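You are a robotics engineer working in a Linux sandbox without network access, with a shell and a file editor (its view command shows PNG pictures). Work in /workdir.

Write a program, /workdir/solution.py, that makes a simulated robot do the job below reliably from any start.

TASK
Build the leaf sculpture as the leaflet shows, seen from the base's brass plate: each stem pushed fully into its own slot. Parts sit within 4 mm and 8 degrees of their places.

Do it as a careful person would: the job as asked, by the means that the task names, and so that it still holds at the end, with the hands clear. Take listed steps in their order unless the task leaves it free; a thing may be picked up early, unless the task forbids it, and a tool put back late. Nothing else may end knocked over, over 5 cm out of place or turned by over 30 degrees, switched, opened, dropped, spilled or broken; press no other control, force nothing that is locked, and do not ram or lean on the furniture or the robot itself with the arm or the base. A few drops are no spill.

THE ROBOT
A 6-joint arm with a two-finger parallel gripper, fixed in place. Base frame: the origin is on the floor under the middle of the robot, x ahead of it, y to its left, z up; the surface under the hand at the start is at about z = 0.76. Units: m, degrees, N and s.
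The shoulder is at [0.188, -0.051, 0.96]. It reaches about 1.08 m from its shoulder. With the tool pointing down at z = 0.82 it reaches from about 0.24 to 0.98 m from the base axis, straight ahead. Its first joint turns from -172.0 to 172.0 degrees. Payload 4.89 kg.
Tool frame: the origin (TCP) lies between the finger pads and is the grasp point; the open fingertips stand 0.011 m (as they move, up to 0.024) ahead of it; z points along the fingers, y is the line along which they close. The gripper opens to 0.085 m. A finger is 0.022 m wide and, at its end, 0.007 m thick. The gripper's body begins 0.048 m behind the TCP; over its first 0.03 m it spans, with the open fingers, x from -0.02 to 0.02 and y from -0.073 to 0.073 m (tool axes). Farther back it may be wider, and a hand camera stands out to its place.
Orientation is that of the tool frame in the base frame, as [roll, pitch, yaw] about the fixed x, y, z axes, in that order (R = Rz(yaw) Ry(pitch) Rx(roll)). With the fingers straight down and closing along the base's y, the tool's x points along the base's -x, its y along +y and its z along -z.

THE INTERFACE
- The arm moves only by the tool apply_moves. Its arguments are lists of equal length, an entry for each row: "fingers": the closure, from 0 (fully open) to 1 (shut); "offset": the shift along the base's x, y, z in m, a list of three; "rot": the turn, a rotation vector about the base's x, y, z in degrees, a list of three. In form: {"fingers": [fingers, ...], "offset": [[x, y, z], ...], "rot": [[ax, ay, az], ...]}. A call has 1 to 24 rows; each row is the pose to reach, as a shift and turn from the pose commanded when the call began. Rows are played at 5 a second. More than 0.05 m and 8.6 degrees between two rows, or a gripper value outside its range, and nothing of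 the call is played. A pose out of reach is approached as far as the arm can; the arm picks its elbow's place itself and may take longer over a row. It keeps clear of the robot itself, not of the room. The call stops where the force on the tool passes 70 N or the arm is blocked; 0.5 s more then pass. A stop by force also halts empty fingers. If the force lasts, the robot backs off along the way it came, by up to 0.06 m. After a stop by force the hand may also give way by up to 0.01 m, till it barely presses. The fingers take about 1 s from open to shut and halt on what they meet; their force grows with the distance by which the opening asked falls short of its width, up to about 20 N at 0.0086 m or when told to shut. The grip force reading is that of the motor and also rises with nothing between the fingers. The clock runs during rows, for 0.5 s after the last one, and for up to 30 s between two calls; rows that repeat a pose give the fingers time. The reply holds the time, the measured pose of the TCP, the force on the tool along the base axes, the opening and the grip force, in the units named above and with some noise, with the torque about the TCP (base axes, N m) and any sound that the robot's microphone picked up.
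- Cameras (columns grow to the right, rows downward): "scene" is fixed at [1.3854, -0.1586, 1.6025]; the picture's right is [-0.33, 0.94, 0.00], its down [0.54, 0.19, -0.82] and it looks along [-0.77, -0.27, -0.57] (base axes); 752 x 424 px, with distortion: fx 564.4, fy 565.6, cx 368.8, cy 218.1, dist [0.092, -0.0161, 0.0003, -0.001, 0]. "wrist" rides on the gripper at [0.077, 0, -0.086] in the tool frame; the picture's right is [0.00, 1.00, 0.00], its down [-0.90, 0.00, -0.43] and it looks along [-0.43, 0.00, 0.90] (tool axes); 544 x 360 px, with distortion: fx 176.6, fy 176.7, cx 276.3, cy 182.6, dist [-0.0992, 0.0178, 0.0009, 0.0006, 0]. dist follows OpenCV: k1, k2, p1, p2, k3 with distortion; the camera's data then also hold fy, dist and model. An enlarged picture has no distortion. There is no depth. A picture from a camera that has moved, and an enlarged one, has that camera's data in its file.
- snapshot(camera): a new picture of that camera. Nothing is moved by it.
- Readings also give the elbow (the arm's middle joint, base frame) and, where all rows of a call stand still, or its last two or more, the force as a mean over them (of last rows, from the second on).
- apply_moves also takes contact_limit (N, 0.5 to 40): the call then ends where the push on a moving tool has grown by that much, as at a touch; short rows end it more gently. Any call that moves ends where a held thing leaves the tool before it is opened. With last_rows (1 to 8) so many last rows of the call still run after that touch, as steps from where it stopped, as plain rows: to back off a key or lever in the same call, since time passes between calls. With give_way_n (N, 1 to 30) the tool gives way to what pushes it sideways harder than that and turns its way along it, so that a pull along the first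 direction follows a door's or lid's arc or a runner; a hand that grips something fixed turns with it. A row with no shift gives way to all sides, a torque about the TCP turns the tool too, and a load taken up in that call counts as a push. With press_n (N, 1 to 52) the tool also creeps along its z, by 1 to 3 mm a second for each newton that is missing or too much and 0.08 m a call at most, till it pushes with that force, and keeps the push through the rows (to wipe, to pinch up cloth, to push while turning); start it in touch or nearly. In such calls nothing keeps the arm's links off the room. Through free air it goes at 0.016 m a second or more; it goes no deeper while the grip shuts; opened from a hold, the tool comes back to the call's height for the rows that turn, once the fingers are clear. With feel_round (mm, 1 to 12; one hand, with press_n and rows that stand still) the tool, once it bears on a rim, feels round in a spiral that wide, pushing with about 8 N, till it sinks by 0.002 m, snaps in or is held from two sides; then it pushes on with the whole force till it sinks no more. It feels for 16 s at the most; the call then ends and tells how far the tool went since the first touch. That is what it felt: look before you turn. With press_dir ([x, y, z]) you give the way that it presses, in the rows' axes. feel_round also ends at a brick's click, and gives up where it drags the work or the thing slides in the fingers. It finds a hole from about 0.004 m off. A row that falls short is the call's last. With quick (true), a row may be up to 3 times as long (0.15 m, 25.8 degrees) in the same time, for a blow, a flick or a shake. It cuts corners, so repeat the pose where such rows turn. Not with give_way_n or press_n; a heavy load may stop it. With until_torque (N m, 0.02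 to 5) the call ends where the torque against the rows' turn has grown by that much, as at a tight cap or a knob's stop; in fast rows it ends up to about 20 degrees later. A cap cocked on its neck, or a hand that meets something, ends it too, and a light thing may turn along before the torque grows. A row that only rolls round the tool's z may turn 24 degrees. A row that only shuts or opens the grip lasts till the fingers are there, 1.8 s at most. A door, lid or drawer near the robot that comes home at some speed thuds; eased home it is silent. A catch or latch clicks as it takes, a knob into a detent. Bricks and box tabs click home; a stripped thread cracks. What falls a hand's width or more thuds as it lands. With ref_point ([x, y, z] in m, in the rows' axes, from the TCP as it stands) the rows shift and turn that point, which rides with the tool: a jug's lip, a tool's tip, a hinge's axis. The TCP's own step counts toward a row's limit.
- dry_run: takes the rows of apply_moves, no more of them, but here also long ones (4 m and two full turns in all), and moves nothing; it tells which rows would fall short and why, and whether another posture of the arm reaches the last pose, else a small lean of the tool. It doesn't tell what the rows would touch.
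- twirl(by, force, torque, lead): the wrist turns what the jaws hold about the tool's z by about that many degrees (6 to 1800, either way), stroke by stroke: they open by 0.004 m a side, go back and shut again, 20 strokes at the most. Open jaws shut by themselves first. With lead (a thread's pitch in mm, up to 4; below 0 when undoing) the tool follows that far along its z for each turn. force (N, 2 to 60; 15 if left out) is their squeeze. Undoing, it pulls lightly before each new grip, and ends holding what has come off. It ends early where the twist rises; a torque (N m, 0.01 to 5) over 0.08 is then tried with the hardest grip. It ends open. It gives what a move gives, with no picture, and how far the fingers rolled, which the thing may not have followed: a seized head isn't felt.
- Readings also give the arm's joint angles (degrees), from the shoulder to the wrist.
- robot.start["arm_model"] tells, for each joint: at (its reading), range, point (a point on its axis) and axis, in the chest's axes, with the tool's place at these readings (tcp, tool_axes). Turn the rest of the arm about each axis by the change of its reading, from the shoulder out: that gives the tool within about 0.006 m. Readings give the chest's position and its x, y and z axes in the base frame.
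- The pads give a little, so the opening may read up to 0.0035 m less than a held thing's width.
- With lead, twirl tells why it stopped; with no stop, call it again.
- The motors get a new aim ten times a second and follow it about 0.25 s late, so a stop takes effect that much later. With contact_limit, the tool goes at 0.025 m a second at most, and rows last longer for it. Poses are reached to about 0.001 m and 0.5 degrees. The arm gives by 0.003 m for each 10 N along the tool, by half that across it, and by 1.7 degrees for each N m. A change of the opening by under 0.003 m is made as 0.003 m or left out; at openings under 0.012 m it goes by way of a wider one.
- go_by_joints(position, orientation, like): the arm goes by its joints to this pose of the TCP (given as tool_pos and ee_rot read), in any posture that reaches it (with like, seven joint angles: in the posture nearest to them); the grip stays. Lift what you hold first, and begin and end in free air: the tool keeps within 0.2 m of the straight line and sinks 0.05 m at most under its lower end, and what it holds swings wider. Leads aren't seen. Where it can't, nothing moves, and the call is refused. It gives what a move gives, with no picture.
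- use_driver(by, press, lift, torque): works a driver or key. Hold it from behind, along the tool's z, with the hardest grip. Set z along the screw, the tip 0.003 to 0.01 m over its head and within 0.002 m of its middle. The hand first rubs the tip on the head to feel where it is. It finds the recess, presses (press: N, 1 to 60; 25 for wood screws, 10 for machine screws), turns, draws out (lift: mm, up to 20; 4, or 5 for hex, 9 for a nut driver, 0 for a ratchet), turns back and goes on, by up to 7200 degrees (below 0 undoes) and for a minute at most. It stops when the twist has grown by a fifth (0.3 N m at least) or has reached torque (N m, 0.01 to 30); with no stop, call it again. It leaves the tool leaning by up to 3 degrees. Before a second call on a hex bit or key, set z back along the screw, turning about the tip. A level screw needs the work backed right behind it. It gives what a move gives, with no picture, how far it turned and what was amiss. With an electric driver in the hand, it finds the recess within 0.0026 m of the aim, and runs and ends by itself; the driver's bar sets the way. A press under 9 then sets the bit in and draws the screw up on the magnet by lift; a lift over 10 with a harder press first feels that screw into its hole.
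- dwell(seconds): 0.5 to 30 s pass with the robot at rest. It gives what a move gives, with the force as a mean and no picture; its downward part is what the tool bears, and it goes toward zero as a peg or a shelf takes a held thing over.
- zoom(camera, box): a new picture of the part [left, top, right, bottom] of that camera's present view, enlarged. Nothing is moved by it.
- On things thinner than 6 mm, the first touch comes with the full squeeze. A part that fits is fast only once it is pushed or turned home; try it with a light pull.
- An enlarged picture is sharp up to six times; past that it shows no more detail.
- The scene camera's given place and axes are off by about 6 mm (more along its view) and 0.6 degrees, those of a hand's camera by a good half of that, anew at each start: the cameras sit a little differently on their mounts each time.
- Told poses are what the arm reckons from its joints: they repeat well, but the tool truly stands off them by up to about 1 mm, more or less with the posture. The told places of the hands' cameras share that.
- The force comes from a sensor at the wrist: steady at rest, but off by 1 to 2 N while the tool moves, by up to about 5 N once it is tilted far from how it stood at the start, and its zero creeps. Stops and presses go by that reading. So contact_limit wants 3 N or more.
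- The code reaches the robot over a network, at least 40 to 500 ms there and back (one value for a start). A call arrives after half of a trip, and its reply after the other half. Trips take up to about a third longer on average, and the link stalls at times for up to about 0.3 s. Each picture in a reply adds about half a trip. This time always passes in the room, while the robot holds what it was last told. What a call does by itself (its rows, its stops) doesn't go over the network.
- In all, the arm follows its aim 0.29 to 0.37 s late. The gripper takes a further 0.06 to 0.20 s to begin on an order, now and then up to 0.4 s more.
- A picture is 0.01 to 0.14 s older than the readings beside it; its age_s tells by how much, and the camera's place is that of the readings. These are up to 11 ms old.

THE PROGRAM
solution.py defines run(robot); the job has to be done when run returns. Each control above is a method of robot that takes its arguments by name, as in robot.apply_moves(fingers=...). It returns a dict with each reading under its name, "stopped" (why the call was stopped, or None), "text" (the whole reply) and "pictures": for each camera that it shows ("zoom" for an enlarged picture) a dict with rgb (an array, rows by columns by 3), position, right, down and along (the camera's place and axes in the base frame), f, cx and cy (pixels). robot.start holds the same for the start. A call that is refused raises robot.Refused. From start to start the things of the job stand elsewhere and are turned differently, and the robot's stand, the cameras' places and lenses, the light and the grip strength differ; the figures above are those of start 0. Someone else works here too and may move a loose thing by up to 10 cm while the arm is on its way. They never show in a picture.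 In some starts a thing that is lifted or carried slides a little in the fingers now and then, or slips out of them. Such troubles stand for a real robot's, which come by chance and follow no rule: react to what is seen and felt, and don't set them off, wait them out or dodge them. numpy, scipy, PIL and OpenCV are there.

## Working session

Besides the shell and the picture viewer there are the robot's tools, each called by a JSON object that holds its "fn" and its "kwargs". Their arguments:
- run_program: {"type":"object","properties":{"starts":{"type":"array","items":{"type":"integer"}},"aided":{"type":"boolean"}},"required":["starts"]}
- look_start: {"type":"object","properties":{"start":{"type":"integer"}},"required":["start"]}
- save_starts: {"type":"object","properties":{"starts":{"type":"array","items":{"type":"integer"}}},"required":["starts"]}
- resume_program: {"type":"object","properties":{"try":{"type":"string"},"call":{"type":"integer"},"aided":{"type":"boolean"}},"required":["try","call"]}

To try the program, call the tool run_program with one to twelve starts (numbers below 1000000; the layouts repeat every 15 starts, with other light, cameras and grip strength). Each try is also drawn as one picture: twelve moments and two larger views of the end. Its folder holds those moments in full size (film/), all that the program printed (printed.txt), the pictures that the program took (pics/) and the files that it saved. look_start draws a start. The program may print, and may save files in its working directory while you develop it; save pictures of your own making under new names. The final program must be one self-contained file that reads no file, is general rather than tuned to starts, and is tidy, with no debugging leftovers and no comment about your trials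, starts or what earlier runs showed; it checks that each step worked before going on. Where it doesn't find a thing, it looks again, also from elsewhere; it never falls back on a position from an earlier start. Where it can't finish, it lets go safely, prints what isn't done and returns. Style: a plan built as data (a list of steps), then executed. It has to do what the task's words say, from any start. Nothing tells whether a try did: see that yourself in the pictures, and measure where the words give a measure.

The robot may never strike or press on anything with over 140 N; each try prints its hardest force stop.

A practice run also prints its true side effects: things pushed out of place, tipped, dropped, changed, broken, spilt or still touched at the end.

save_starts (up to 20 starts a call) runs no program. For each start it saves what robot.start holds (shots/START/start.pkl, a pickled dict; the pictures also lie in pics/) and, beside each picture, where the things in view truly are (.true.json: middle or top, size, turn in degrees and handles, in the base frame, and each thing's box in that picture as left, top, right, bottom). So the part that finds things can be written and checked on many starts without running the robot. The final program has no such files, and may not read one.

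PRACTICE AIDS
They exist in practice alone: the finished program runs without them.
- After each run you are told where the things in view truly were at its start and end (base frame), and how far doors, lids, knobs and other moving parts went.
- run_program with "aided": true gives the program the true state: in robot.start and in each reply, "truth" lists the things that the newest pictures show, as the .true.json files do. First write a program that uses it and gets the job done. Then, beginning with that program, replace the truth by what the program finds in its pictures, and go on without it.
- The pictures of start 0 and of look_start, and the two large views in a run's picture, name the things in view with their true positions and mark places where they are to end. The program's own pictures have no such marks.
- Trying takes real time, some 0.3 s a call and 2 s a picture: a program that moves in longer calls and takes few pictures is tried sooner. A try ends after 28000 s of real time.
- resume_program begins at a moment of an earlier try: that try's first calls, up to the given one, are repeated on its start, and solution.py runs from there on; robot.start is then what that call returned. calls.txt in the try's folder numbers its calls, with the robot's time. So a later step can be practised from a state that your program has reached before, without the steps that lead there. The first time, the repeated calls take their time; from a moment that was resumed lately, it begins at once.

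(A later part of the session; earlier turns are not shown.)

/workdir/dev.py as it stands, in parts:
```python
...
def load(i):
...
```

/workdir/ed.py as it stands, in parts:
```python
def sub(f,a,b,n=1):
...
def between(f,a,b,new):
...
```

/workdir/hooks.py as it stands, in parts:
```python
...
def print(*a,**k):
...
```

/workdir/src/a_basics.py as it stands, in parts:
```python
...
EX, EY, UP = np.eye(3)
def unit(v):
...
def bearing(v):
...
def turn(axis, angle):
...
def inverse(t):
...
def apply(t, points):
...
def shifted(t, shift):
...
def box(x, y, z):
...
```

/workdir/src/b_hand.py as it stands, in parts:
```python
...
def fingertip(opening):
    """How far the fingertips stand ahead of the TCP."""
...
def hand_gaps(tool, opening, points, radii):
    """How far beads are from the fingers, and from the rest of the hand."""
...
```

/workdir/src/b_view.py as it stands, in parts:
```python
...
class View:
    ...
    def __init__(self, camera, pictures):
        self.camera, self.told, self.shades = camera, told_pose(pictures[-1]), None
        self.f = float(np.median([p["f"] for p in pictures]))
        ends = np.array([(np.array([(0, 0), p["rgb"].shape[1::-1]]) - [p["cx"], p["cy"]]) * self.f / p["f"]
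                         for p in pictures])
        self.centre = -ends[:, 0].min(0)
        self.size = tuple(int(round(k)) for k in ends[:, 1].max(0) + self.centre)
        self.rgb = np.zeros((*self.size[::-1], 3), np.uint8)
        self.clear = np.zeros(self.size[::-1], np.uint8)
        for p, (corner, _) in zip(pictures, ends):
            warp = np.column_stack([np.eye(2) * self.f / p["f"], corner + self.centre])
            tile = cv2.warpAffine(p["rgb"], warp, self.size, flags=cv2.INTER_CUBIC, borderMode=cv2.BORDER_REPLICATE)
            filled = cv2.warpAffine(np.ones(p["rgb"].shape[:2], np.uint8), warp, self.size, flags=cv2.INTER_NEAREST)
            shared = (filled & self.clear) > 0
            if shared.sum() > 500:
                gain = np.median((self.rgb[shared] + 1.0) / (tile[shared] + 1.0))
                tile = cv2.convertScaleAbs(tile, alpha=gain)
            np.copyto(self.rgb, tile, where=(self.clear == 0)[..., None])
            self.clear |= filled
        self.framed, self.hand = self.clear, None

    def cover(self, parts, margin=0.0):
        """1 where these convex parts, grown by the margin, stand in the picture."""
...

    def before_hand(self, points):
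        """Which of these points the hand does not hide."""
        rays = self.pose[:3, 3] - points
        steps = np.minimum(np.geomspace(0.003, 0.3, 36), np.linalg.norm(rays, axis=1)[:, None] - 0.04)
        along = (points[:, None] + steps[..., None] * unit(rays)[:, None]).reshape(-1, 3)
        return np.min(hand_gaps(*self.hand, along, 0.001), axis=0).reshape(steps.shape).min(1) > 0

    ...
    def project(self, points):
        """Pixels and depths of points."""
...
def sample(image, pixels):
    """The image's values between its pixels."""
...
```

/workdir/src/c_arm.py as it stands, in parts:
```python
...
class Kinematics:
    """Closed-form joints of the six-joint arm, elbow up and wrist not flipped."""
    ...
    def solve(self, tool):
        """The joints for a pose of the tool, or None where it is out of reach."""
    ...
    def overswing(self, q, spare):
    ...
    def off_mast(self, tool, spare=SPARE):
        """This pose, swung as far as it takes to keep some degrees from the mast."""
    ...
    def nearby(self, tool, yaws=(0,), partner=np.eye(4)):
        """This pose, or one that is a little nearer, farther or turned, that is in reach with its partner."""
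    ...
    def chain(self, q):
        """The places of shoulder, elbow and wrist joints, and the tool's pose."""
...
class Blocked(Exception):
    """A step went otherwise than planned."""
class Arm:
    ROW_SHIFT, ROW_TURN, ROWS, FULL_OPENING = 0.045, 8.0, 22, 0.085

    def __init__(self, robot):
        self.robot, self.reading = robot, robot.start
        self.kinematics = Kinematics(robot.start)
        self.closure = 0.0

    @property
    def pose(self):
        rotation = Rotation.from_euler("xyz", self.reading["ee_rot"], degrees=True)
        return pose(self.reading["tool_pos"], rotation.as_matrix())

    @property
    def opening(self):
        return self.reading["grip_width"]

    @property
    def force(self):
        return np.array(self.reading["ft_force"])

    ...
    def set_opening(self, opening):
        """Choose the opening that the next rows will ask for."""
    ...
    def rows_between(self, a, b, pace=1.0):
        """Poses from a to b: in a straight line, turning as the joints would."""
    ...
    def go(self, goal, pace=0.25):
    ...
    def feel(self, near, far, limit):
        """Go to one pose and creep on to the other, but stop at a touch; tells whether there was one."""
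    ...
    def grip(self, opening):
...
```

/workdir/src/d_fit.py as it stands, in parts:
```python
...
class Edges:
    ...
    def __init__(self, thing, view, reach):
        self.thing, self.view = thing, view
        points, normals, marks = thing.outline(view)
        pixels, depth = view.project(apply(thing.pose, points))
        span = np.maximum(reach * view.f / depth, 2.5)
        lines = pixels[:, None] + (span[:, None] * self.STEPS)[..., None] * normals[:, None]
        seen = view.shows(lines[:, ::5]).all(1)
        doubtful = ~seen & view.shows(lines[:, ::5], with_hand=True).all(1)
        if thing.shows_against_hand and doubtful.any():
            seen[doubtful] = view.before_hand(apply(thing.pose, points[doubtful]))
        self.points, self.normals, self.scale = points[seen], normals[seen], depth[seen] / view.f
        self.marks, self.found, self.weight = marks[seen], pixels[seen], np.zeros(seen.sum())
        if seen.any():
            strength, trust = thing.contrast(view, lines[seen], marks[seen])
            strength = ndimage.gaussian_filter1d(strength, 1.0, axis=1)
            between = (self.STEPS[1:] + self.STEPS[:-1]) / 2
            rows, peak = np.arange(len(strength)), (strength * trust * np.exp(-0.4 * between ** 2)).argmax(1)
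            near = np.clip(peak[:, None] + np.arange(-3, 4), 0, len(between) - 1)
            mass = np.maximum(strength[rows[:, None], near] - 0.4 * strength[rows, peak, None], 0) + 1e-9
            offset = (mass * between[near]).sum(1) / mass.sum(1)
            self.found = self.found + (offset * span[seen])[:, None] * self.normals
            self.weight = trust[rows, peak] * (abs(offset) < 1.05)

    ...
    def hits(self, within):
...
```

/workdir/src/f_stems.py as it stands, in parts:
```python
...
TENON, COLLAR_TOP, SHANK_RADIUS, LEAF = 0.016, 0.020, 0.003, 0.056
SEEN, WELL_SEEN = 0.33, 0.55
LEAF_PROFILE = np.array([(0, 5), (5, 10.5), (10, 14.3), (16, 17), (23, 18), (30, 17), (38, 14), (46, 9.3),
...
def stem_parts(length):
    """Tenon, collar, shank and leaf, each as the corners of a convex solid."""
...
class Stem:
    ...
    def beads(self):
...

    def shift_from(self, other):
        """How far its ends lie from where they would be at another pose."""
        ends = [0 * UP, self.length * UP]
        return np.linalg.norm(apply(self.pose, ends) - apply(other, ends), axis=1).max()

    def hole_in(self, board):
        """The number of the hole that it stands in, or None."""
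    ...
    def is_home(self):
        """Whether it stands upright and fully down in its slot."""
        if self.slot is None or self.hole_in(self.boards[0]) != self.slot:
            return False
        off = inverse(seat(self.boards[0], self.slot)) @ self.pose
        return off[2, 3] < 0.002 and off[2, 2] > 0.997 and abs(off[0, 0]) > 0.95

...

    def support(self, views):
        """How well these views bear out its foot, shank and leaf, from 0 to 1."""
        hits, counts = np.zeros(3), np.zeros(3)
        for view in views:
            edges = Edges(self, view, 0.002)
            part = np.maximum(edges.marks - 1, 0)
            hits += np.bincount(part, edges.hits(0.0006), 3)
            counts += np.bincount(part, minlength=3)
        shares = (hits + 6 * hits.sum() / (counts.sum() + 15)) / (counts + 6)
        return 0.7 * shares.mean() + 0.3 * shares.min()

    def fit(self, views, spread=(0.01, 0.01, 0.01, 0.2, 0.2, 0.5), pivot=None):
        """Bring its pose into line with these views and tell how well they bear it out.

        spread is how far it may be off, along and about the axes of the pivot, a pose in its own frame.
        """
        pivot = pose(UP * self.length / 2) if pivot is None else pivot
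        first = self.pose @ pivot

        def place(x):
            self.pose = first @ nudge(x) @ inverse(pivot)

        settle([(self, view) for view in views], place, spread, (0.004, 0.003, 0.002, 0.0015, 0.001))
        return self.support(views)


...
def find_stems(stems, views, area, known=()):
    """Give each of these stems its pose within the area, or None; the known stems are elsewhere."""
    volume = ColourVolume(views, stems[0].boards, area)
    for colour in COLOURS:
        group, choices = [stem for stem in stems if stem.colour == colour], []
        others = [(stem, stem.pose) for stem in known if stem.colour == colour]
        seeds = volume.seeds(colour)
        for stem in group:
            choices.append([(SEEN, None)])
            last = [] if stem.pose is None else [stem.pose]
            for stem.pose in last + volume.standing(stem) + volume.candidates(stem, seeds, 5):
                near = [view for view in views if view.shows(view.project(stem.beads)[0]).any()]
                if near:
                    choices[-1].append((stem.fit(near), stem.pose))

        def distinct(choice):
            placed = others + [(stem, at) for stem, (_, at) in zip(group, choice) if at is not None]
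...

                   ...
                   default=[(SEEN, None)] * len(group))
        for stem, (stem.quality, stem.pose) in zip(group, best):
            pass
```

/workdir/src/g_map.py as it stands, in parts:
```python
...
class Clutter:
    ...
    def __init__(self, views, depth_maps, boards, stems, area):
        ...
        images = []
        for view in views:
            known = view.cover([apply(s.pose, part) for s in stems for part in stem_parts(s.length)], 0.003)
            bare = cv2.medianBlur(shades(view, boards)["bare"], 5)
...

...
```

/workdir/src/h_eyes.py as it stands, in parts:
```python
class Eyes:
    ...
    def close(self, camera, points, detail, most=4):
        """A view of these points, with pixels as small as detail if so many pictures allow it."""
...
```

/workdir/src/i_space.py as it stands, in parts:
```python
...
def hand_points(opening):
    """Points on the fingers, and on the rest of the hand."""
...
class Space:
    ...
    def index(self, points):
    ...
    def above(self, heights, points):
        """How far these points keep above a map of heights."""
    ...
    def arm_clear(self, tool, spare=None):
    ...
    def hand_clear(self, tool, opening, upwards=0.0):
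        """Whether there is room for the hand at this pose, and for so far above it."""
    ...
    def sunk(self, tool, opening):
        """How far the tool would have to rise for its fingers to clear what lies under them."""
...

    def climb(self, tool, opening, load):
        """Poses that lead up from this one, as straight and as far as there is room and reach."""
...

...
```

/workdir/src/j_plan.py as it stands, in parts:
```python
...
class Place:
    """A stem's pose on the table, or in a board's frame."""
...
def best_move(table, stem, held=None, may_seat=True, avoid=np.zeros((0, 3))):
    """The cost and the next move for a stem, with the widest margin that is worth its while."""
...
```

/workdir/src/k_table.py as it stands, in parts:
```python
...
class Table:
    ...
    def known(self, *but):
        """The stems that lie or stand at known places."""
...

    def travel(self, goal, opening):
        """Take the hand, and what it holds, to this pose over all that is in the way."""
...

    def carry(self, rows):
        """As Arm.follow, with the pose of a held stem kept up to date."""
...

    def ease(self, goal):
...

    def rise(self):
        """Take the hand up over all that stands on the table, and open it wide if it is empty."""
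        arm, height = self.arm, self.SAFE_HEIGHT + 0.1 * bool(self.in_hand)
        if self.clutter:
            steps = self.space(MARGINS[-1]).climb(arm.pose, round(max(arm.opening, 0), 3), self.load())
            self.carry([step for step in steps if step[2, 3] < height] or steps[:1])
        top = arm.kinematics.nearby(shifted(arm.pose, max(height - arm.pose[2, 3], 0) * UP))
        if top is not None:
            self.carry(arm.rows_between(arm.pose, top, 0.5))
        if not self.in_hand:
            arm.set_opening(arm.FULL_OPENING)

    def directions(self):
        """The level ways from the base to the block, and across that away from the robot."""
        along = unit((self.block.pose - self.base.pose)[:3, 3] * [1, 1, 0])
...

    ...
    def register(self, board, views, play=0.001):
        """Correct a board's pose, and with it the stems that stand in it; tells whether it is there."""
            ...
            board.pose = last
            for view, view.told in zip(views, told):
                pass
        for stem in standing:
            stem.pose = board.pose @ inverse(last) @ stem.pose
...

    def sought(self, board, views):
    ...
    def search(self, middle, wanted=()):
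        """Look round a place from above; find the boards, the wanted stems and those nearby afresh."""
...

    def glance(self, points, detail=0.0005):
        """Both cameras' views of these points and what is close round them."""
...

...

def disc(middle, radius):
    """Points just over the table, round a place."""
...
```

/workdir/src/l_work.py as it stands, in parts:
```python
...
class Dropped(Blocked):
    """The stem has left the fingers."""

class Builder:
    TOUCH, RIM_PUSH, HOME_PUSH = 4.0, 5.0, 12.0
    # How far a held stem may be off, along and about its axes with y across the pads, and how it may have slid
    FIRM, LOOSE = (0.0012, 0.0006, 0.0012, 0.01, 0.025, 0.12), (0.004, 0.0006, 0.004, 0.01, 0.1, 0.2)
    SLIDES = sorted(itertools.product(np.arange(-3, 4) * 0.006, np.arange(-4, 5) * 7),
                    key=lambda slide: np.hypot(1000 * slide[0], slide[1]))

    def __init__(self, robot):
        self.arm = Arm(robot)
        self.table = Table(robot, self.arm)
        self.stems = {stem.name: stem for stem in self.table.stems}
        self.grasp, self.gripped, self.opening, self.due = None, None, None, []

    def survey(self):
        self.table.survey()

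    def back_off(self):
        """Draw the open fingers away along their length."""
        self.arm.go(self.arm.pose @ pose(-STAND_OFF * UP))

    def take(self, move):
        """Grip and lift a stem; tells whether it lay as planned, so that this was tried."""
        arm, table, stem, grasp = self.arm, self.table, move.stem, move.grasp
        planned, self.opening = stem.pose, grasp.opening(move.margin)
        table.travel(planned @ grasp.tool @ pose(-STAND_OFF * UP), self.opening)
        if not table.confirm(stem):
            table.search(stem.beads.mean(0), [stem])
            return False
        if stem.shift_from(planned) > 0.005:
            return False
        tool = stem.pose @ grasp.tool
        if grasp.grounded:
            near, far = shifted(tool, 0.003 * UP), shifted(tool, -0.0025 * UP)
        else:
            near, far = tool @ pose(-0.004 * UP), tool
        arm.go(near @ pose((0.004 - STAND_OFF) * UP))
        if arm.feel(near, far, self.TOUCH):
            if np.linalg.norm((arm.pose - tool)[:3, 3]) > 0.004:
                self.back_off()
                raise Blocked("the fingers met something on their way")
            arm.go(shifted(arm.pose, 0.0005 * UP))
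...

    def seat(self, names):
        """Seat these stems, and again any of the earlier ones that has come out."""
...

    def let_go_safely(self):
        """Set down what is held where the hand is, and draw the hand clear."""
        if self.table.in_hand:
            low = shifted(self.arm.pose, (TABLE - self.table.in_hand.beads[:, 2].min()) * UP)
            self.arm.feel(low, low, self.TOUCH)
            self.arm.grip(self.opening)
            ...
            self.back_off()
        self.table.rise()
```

```bash
cd /workdir && export OMP_NUM_THREADS=1 OPENBLAS_NUM_THREADS=1 && cat > t_x.py <<'E'
exec(open('dev.py').read())
s=pickle.load(open('runs/021_start69/s0094_survey.pkl','rb')); K=Kinematics.__new__(Kinematics); K.__dict__.update(s['K'])
f=pickle.load(open('runs/021_start69/f0414_held.pkl','rb')); tool=f['views'][0]['hand'][0]
for k in (0,.02,.034,.045):
    q=K.solve(tool@pose(-k*UP)); print(k,q.round(1),K.overswing(q,0), np.sin(np.radians([q[1], q[1] + q[2]])) @ [K.upper, K.fore])
E
python3 t_x.py; ls *.py
```

```text
0 [-108.7   13.4  134.9  170.2   75.9  -31.8] -1.158792268056274 0.3042830529732966
0.02 [-109.4    9.5  135.4  166.7   75.7  -32.5] -2.78483847899075 0.29530727839739834
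0.034 [-109.9    6.8  135.7  164.1   75.5  -33. ] -3.806637587211142 0.28901620004499
0.045 [-110.3    4.7  135.8  162.    75.3  -33.4] -4.620658444333245 0.284068325326475
body.py
collect.py
dev.py
ed.py
hooks.py
lib0.py
mj.py
mm.py
mock.py
mont.py
probe.py
solution.py
t_cal.py
t_cal2.py
t_col.py
t_col2.py
t_find.py
t_fit.py
t_map.py
t_mast.py
t_pat.py
t_plan.py
t_plan2.py
t_q.py
t_ref.py
t_route.py
t_show.py
t_show2.py
t_st.py
t_stuck.py
t_x.py
watchdog.py
```

```bash
cd /workdir && cp -r src src_bak_1005 && cat ed.py && python3 - <<'E'
from ed import *
sub('b_view','''        self.framed, self.hand = self.clear, None
''','''        self.framed, self.hand, self.screens = self.clear, None, None
''')
sub('b_view','''    def before_hand(self, points):''','''    def screen(self, before, alike):
        """Mark the depths beyond which some convex parts hide things, and where parts look like the thing sought."""
        self.screens = np.float32(9) * (1 - self.cover(alike))
        for part in before:
            np.minimum(self.screens, self.project(part)[1].min(), out=self.screens, where=self.cover([part]) > 0)

    def before_hand(self, points):''')
sub('d_fit','''        self.points, self.normals, self.scale = points[seen]''','''        if view.screens is not None and seen.any():
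            seen &= (sample(view.screens, lines[:, 5::10]) > depth[:, None]).all(1)
        self.points, self.normals, self.scale = points[seen]''')
sub('f_stems','SEEN, WELL_SEEN = 0.33, 0.55','SEEN, LIKELY, WELL_SEEN = 0.33, 0.42, 0.55')
sub('f_stems','''    def shift_from(self, other):''','''    @property
    def parts(self):
        return [apply(self.pose, part) for part in stem_parts(self.length)]

    def shift_from(self, other):''')
sub('f_stems','''        return off[2, 3] < 0.002 and off[2, 2] > 0.997 and abs(off[0, 0]) > 0.95''','''        return bool(off[2, 3] < 0.0025 and off[2, 2] > 0.997 and abs(off[0, 0]) > 0.9)''')
sub('f_stems','''    def support(self, views):
        """How well these views bear out its foot, shank and leaf, from 0 to 1."""''','''    def support(self, views, trust=0.0):
        """How well these views bear out its foot, shank and leaf, from 0 to 1; trust where they show none of it."""''')
sub('f_stems','''6 * hits.sum() / (counts.sum() + 15))''','''6 * (hits.sum() + 15 * trust) / (counts.sum() + 15))''')
sub('f_stems','''0.2, 0.2, 0.5), pivot=None):''','''0.2, 0.2, 0.5), pivot=None, trust=0.0):''')
sub('f_stems','''        return self.support(views)''','''        return self.support(views, trust)''')
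sub('f_stems','''        for stem, (stem.quality, stem.pose) in zip(group, best):
            pass
''','''        for stem, (_, at) in zip(group, best):
            stem.pose = at
''')
sub('g_map','''view.cover([apply(s.pose, part) for s in stems for part in stem_parts(s.length)], 0.003)''','''view.cover([part for stem in stems for part in stem.parts], 0.003)''')
sub('i_space','''    def climb(self, tool, opening, load):''','''    def in_sight(self, tool, opening, points, eye):
        """The share of these points that neither the robot nor anything else hides from the eye."""
        rays = (points[:, None] + np.geomspace(0.004, 0.9, 60)[:, None] * unit(eye - points)[:, None]).reshape(-1, 3)
        places = self.kinematics.chain(self.kinematics.solve(tool))[0]
        links = cKDTree(np.linspace(places[:-1], places[1:], 10).reshape(-1, 3))
        room = [*hand_gaps(tool, opening, rays, 0.004), links.query(rays)[0] - 0.09, self.above(self.all, rays[:, None])]
        return (np.min(room, axis=0).reshape(len(points), -1).min(1) > 0).mean()

    def climb(self, tool, opening, load):''')
between('k_table','    def travel(self, goal, opening):','    def carry(self, rows):','''    def way_to(self, goal, opening):
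        arm, load, opening = self.arm, self.load(), round(max(opening, self.arm.opening, 0), 3)
        return next(filter(None, (self.space(m).route(arm, arm.pose, goal, opening, load) for m in MARGINS)), None)

    def travel(self, goal, opening=0.0):
        """Take the hand, and what it holds, to this pose over all that is in the way."""
        route = self.way_to(goal, opening)
        if not route:
            self.rise()
            route = self.way_to(goal, opening)
        if not route:
            raise Blocked("there is no way for the hand")
        if not self.in_hand:
            self.arm.set_opening(opening)
        self.carry(route)

    def show(self):
        """Hold the stem where the scene camera sees it well, if there is such a place."""
        arm, space, load, trials = self.arm, self.space(MARGINS[0]), self.load(), []
        opening, eye = round(max(arm.opening, 0), 3), np.array(self.eyes.scene.first["position"])
        body = np.vstack([*hand_points(opening), load])
        for place in np.linspace(self.base.pose[:3, 3], self.block.pose[:3, 3], 4):
            for yaw in range(-150, 151, 30):
                tool = pose(place, turn(UP, yaw) @ arm.pose[:3, :3])
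                tool = shifted(tool, (0.03 - space.above(space.wide, apply(tool, body))) * UP)
                if space.arm_clear(tool):
                    sight = space.in_sight(tool, opening, apply(tool, load[::3]), eye)
                    trials.append((sight + abs(tool[:3, 1] @ unit(eye - place)) / 4 - abs(yaw) / 900 - tool[2, 3] / 2, tool))
        for _, tool in sorted(trials, key=lambda trial: -trial[0])[:5]:
            route = self.way_to(tool, opening)
            if route:
                return self.carry(route)

''')
between('k_table','    def rise(self):','    def directions(self):','''    def rise(self):
        """Take the hand up over all that stands on the table, and open it wide if it is empty."""
        arm, height = self.arm, self.SAFE_HEIGHT + 0.1 * bool(self.in_hand)
        self.ease(arm.kinematics.off_mast(arm.pose))
        if self.clutter:
            steps = self.space(MARGINS[-1]).climb(arm.pose, round(max(arm.opening, 0), 3), self.load())
            self.carry([step for step in steps if step[2, 3] < height] or steps[:1])
        top = arm.kinematics.nearby(shifted(arm.pose, max(height - arm.pose[2, 3], 0) * UP))
        if top is not None:
            self.carry([arm.kinematics.off_mast(row) for row in arm.rows_between(arm.pose, top, 0.5)])
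        if not self.in_hand:
            arm.set_opening(arm.FULL_OPENING)

''')
sub('k_table','''            for view, view.told in zip(views, told):
                pass
''','''            for view, as_told in zip(views, told):
                view.told = as_told
''')
between('k_table','    def glance(self, points, detail=0.0005):','def disc(middle, radius):','''    def glance(self, stem, also=(), detail=0.0005):
        """Both cameras' views of a stem, and of some points, with what is close round them."""
        points = (np.vstack([stem.beads[::3], *also])[:, None] + box(*[(-0.012, 0.012)] * 3)).reshape(-1, 3)
        views = [self.eyes.close(camera, points, detail, 2) for camera in (self.eyes.wrist, self.eyes.scene)]
        others = [(other.colour == stem.colour, part) for other in self.known(stem) for part in other.parts]
        for view in views:
            view.screen([part for alike, part in others if not alike], [part for alike, part in others if alike])
        return views

    def confirm(self, stem):
        """Refine the pose of a stem that the hand is near; tells whether it is there."""
        last, spread, pivot = stem.pose, (0.002, 0.002, 0.002, 0.03, 0.03, 0.2), None
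        if any(stem.hole_in(board) is not None for board in self.boards):
            spread, pivot = (0.0005, 0.0005, 0.001, 0.02, 0.02, 0.05), pose(TENON * UP)
        there = stem.fit(self.glance(stem), spread, pivot, WELL_SEEN) > LIKELY
        stem.pose = stem.pose if there else last
        return there


''')
E
python3 - <<'E'
from ed import *
between('l_work','class Builder:','    def seat(self, names):','''class Builder:
    TOUCH, RIM_PUSH, HOME_PUSH = 4.0, 5.0, 12.0
    # How far a held stem may be off, along and about its axes with y across the pads, and how it may have slid
    FIRM, LOOSE = (0.0012, 0.0006, 0.0012, 0.01, 0.025, 0.12), (0.004, 0.0006, 0.004, 0.01, 0.1, 0.2)
    SLIDES = sorted(itertools.product(np.arange(-3, 4) * 0.006, np.arange(-4, 5) * 7),
                    key=lambda slide: np.hypot(1000 * slide[0], slide[1]))
    # Where the tenon feels for its hole, one try after the other
    ASIDES = 0.001 * np.array([(0, 0), (0, 0), (0, 0), (0, 1.2), (0, -1.2), (1.2, 0), (-1.2, 0), (0, 2.4), (0, -2.4)])

    def __init__(self, robot):
        self.arm = Arm(robot)
        self.table = Table(robot, self.arm)
        self.stems = {stem.name: stem for stem in self.table.stems}
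        self.due, self.sought = [], None
        self.grasp, self.gripped, self.opening = None, None, None

    def survey(self):
        self.table.survey()

    def let_go(self):
        """Open the fingers a little and draw them away along their length."""
        arm = self.arm
        arm.grip(self.opening)
        self.table.in_hand = None
        arm.go(arm.kinematics.off_mast(arm.pose @ pose(-STAND_OFF * UP), 0.0))

    def approach(self, move):
        """Bring the open hand before a stem; tells whether it still lies as planned."""
        table, stem, planned = self.table, move.stem, move.stem.pose
        self.opening = move.grasp.opening(move.margin)
        table.travel(planned @ move.grasp.tool @ pose(-STAND_OFF * UP), self.opening)
        if not table.confirm(stem) and stem is not self.sought:
            table.search(stem.beads.mean(0), [stem])
            self.sought = stem
            return False
        self.sought = None
        return stem.shift_from(planned) < 0.005

    def take(self, stem, grasp):
        """Grip a stem and lift it."""
        arm, table, tool = self.arm, self.table, stem.pose @ grasp.tool
        if grasp.grounded:
            near, far = shifted(tool, 0.003 * UP), shifted(tool, -0.0025 * UP)
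        else:
            near, far = tool @ pose(-0.004 * UP), tool
        arm.go(near @ pose((0.004 - STAND_OFF) * UP))
        if arm.feel(near, far, self.TOUCH):
            if np.linalg.norm((arm.pose - tool)[:3, 3]) > 0.004:
                self.let_go()
                raise Blocked("the fingers met something on their way")
            arm.go(shifted(arm.pose, 0.0005 * UP))
        arm.grip(0.0)
        if abs(arm.opening - grasp.width) > 0.003:
            self.let_go()
            raise Blocked("the fingers did not close on the stem")
        self.gripped = inverse(stem.pose) @ arm.pose
        if grasp.key[0] in ("leaf", "collar", "edges"):
            self.gripped = pose(rotation=turn(UP, 45 - (bearing(self.gripped[:, 1]) + 45) % 90)) @ self.gripped
        table.in_hand, self.grasp = stem, replace(grasp, tool=self.gripped)
        table.ease(arm.kinematics.off_mast(shifted(arm.pose, LIFT * UP), 0.0))
        self.see_held(table.glance(stem))

    def check_grip(self):
        if self.table.in_hand and self.arm.opening < 0.0015:
            raise Dropped("the stem slipped out of the fingers")

    def see_held(self, views):
        """Find how the stem sits in the fingers; tells whether the views leave no doubt."""
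        self.check_grip()
        stem, tool = self.table.in_hand, self.arm.pose
        pinched = apply(self.gripped, (fingertip(0.006) - 0.005) * UP)[2]
        pivot = pose(pinched * UP, turn(UP, bearing(self.gripped[:, 1]) - 90))
        expected = stem.pose = tool @ inverse(self.gripped)
        firm = stem.fit(views, self.FIRM, pivot, WELL_SEEN)
        best, at, sure = firm, stem.pose if firm > SEEN else expected, firm > LIKELY
        for along, angle in self.SLIDES:
            stem.pose = expected @ pivot @ pose(along * UP, turn(EY, angle)) @ inverse(pivot)
            score = stem.fit(views, self.LOOSE, pivot)
            if score > max(firm + 0.08, LIKELY, best):
                sure = min(stem.support([view]) for view in views) > SEEN
                if sure or score > max(firm + 0.2, WELL_SEEN):
                    best, at, self.gripped = score, stem.pose, inverse(stem.pose) @ tool
            if best > WELL_SEEN:
                break
        stem.pose, self.grasp = at, replace(self.grasp, tool=inverse(at) @ tool)
        return sure

    def aim(self, place):
        """Look at the held stem and at its hole together; tells whether the views leave no doubt."""
        table, stem = self.table, self.table.in_hand
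        stem.pose = self.arm.pose @ inverse(self.grasp.tool)
        views = table.glance(stem, apply(place.pose, box((-0.05, 0.05), (-0.02, 0.02), (TENON,))), 0.0004)
        self.check_grip()
        if not table.register(place.board, views):
            table.search(place.pose[:3, 3])
            raise Blocked("the hole is not where it was")
        return self.see_held(views)

    def insert(self, place):
        """Push the held stem fully into a hole."""
        arm, table, stem = self.arm, self.table, self.table.in_hand

        def over(height, aside=(0, 0)):
            return place.pose @ pose([*aside, TENON + height]) @ self.grasp.tool

        def depth():
            return TENON - (inverse(place.pose) @ arm.pose @ inverse(self.grasp.tool))[2, 3]

        sure, shown = True, -np.inf
        for attempt, aside in enumerate(self.ASIDES):
            if attempt == 2 and shown < 0 or not sure and attempt > shown + 2:
                table.show()
                self.see_held(table.glance(stem))
                shown = attempt
            if attempt in (0, shown):
                table.travel(over(0.025))
                sure = self.aim(place)
                if not sure and shown < 0:
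                    continue
            space = table.space(MARGINS[-1] / 2)
            if not space.hand_clear(over(-TENON), self.grasp.width):
                raise Blocked("held so, the stem can't be put into its hole")
            table.ease(over(0.006))
            sure = self.aim(place)
            table.ease(over(0.004, aside))
            touched = arm.feel(over(0.003, aside), over(-0.003, aside), self.RIM_PUSH)
            self.check_grip()
            if not touched or depth() > 0.003:
                arm.feel(over(0.003 - TENON, aside), over(-0.006 - TENON, aside), self.HOME_PUSH)
                sure = self.aim(place)
                if stem.shift_from(place.pose) < 0.008 and depth() > TENON - 0.0025:
                    return
            stem.pose = arm.pose @ inverse(self.grasp.tool)
            table.ease(shifted(arm.pose, (max(depth(), 0) + 0.008) * UP))
        raise Blocked("the stem would not go into its hole")

    def lay(self, place):
        """Lower the held stem till it rests."""
        tool = place.pose @ self.grasp.tool
        tool = shifted(tool, max(self.table.space(MARGINS[-1]).sunk(tool, self.opening), 0) * UP)
        self.table.travel(shifted(tool, 0.025 * UP))
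        self.arm.feel(shifted(tool, 0.004 * UP), shifted(tool, -0.002 * UP), self.TOUCH)
        self.check_grip()
        self.arm.go(shifted(self.arm.pose, 0.0007 * UP))

    def put(self, move):
        """Put the held stem in its place and let go of it."""
        table, stem = self.table, move.stem
        self.opening = self.grasp.opening(move.margin)
        (self.insert if move.place.board else self.lay)(move.place)
        stem.pose, stem.failed = move.place.pose, set()
        self.let_go()
        if not table.confirm(stem):
            table.search(stem.beads.mean(0), [stem])

    def put_somewhere(self, move, origin):
        """Finish a move; where that fails, put the stem where it is best taken up again, or back where it was."""
        table, stem = self.table, move.stem
        back = replace(move, place=Place(origin))
        for attempt in range(4):
            try:
                return self.put(move)
            except Blocked as trouble:
                self.check_grip()
                if not table.in_hand:
                    raise
                print(f"{stem.name} stem: {trouble}")
                failed, again = move.place, attempt == 0 and move.place.board is table.base
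                move = best_move(table, stem, self.grasp, again, failed.pose[None, :3, 3])[1] or back
                if failed.board and not move.place.board:
                    stem.unsuited.add(self.grasp.manner)
        self.put(back)

    def carry_out(self, move):
        table, stem, origin = self.table, move.stem, move.stem.pose
        try:
            if self.approach(move):
                self.take(stem, move.grasp)
                self.put_somewhere(move, origin)
        except Blocked as trouble:
            print(f"{stem.name} stem: {trouble}")
            if not table.in_hand:
                stem.failed.add(move.grasp.key[:3])
            elif self.arm.opening > 0.0015:
                self.set_down()
            table.in_hand = None
            table.search(stem.beads.mean(0), [stem])

    def set_down(self):
        """Lower what is held where the hand is, and let go of it."""
        stem = self.table.in_hand
        low = shifted(self.arm.pose, (TABLE - stem.beads[:, 2].min()) * UP)
        self.arm.feel(low, low, self.TOUCH)
        stem.pose = self.arm.pose @ inverse(self.grasp.tool)
        self.let_go()

''')
between('l_work','    def let_go_safely(self):','\x00' if 0 else '        self.table.rise()','''    def let_go_safely(self):
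        """Set down what is held, and draw the hand clear."""
        if self.table.in_hand:
            self.set_down()
''')
E
tail -15 src/l_work.py; grep -n "glance\|back_off\|quality" src/*.py hooks.py | cut -c1-140
```

```text
def sub(f,a,b,n=1):
    f=f if '.' in f and not f[1]=='_' or f.startswith('t_') else 'src/'+f
    s=open(f).read(); assert s.count(a)>=1,(f,a); open(f,'w').write(s.replace(a,b,n))
def between(f,a,b,new):
    f=f if '.' in f and not f[1]=='_' or f.startswith('t_') else 'src/'+f
    s=open(f).read(); i=s.index(a); j=s.index(b,i) if b else len(s); open(f,'w').write(s[:i]+new+s[j:])
            if all(stem.is_home() for stem in table.stems):
                return
            self.seat([])

    def let_go_safely(self):
        """Set down what is held where the hand is, and draw the hand clear."""
        if self.table.in_hand:
            low = shifted(self.arm.pose, (TABLE - self.table.in_hand.beads[:, 2].min()) * UP)
            self.arm.feel(low, low, self.TOUCH)
            self.arm.grip(self.opening)
            self.table.in_hand = None
            self.back_off()
        self.table.rise()


src/f_stems.py:302:        for stem, (stem.quality, stem.pose) in zip(group, best):
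src/k_table.py:182:    def glance(self, points, detail=0.0005):
src/k_table.py:190:        there = stem.fit(self.glance(stem.beads), spread=(0.002, 0.002, 0.002, 0.03, 0.03, 0.2)) > SEEN
src/l_work.py:25:    def back_off(self):
src/l_work.py:47:                self.back_off()
src/l_work.py:53:            self.back_off()
src/l_work.py:60:        self.see_held(table.glance(stem.beads))
src/l_work.py:92:        views = table.glance(np.vstack([stem.beads, mouth]), 0.0004)
src/l_work.py:144:        self.back_off()
src/l_work.py:216:            self.back_off()
hooks.py:52:    for s in t.stems: L('     ',s.name,'q%.2f'%getattr(s,'quality',0),_err(s),'HOME'*int(s.is_home()))Traceback (most recent call last):
  File "<stdin>", line 2, in <module>
  File "/workdir/ed.py", line 3, in sub
    s=open(f).read(); assert s.count(a)>=1,(f,a); open(f,'w').write(s.replace(a,b,n))
      ~~~~^^^
FileNotFoundError: [Errno 2] No such file or directory: 'src/b_view'
Traceback (most recent call last):
  File "<stdin>", line 2, in <module>
  File "/workdir/ed.py", line 6, in between
    s=open(f).read(); i=s.index(a); j=s.index(b,i) if b else len(s); open(f,'w').write(s[:i]+new+s[j:])
      ~~~~^^^
FileNotFoundError: [Errno 2] No such file or directory: 'src/l_work'
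```

```bash
cd /workdir && cat > ed.py <<'E'
import os
def _f(f):
    for g in ('src/'+f+'.py','src/'+f,f):
        if os.path.exists(g): return g
    raise FileNotFoundError(f)
def sub(f,a,b,n=1):
    f=_f(f); s=open(f).read(); assert s.count(a)>=1,(f,a); open(f,'w').write(s.replace(a,b,n))
def between(f,a,b,new):
    f=_f(f); s=open(f).read(); i=s.index(a); j=s.index(b,i) if b else len(s); open(f,'w').write(s[:i]+new+s[j:])
E
d=$(ls -td /tmp/bash_jobs.*/* | sed -n 2p); ls -la $d; grep -rl "def in_sight" /tmp 2>/dev/null | head
```

```text
total 216
drwxr-xr-x 10 agent agent  4096 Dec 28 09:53 .
drwxr-xr-x 22 root  root   4096 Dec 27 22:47 ..
drwxr-xr-x  2 agent agent  4096 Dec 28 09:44 __pycache__
-rw-r--r--  1 agent agent   888 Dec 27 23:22 body.py
-rw-r--r--  1 agent agent  1491 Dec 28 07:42 collect.py
-rw-r--r--  1 agent agent  4354 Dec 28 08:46 dev.py
-rw-r--r--  1 agent agent   385 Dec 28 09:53 ed.py
-rwxr-xr-x  1 agent agent   254 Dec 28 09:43 ev.sh
-rw-r--r--  1 agent agent  6202 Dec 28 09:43 hooks.py
-rwxr-xr-x  1 agent agent   219 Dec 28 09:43 lg.sh
-rw-r--r--  1 agent agent  5257 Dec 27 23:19 lib0.py
-rw-r--r--  1 agent agent   734 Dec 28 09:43 mj.py
-rwxr-xr-x  1 agent agent   379 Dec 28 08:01 mk.sh
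-rw-r--r--  1 agent agent   595 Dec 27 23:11 mm.py
-rw-r--r--  1 agent agent  1092 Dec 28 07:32 mock.py
-rw-r--r--  1 agent agent   704 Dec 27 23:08 mont.py
drwxr-xr-x  2 agent agent  4096 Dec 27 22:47 pics
-rw-r--r--  1 agent agent  1410 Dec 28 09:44 probe.py
drwxr-xr-x 64 agent agent  4096 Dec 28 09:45 runs
drwxr-xr-x 17 agent agent  4096 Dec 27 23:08 shots
-rw-r--r--  1 agent agent 23885 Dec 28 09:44 solution.py
drwxr-xr-x  2 agent agent  4096 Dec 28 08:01 src
drwxr-xr-x  2 agent agent  4096 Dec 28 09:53 src_bak_1005
drwxr-xr-x  3 agent agent  4096 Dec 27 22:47 start0
-rw-r--r--  1 agent agent  1779 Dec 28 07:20 t_cal.py
-rw-r--r--  1 agent agent   973 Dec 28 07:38 t_cal2.py
-rw-r--r--  1 agent agent  1449 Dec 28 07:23 t_col.py
-rw-r--r--  1 agent agent   896 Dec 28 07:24 t_col2.py
-rw-r--r--  1 agent agent   822 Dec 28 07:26 t_find.py
-rw-r--r--  1 agent agent  1279 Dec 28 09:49 t_fit.py
-rw-r--r--  1 agent agent   870 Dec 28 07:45 t_map.py
-rw-r--r--  1 agent agent   371 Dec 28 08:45 t_mast.py
-rw-r--r--  1 agent agent  2350 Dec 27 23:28 t_pat.py
-rw-r--r--  1 agent agent  2978 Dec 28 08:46 t_plan.py
-rw-r--r--  1 agent agent  2018 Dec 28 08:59 t_plan2.py
-rw-r--r--  1 agent agent   446 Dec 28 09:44 t_q.py
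-rw-r--r--  1 agent agent  1161 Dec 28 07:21 t_ref.py
-rw-r--r--  1 agent agent  1415 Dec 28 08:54 t_route.py
-rw-r--r--  1 agent agent   805 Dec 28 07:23 t_show.py
-rw-r--r--  1 agent agent   798 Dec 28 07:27 t_show2.py
-rw-r--r--  1 agent agent   328 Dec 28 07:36 t_st.py
-rw-r--r--  1 agent agent  1979 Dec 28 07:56 t_stuck.py
-rw-r--r--  1 agent agent   401 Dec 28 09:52 t_x.py
drwxr-xr-x  2 agent agent  4096 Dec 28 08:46 v
-rw-r--r--  1 agent agent   149 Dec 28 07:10 watchdog.py
```

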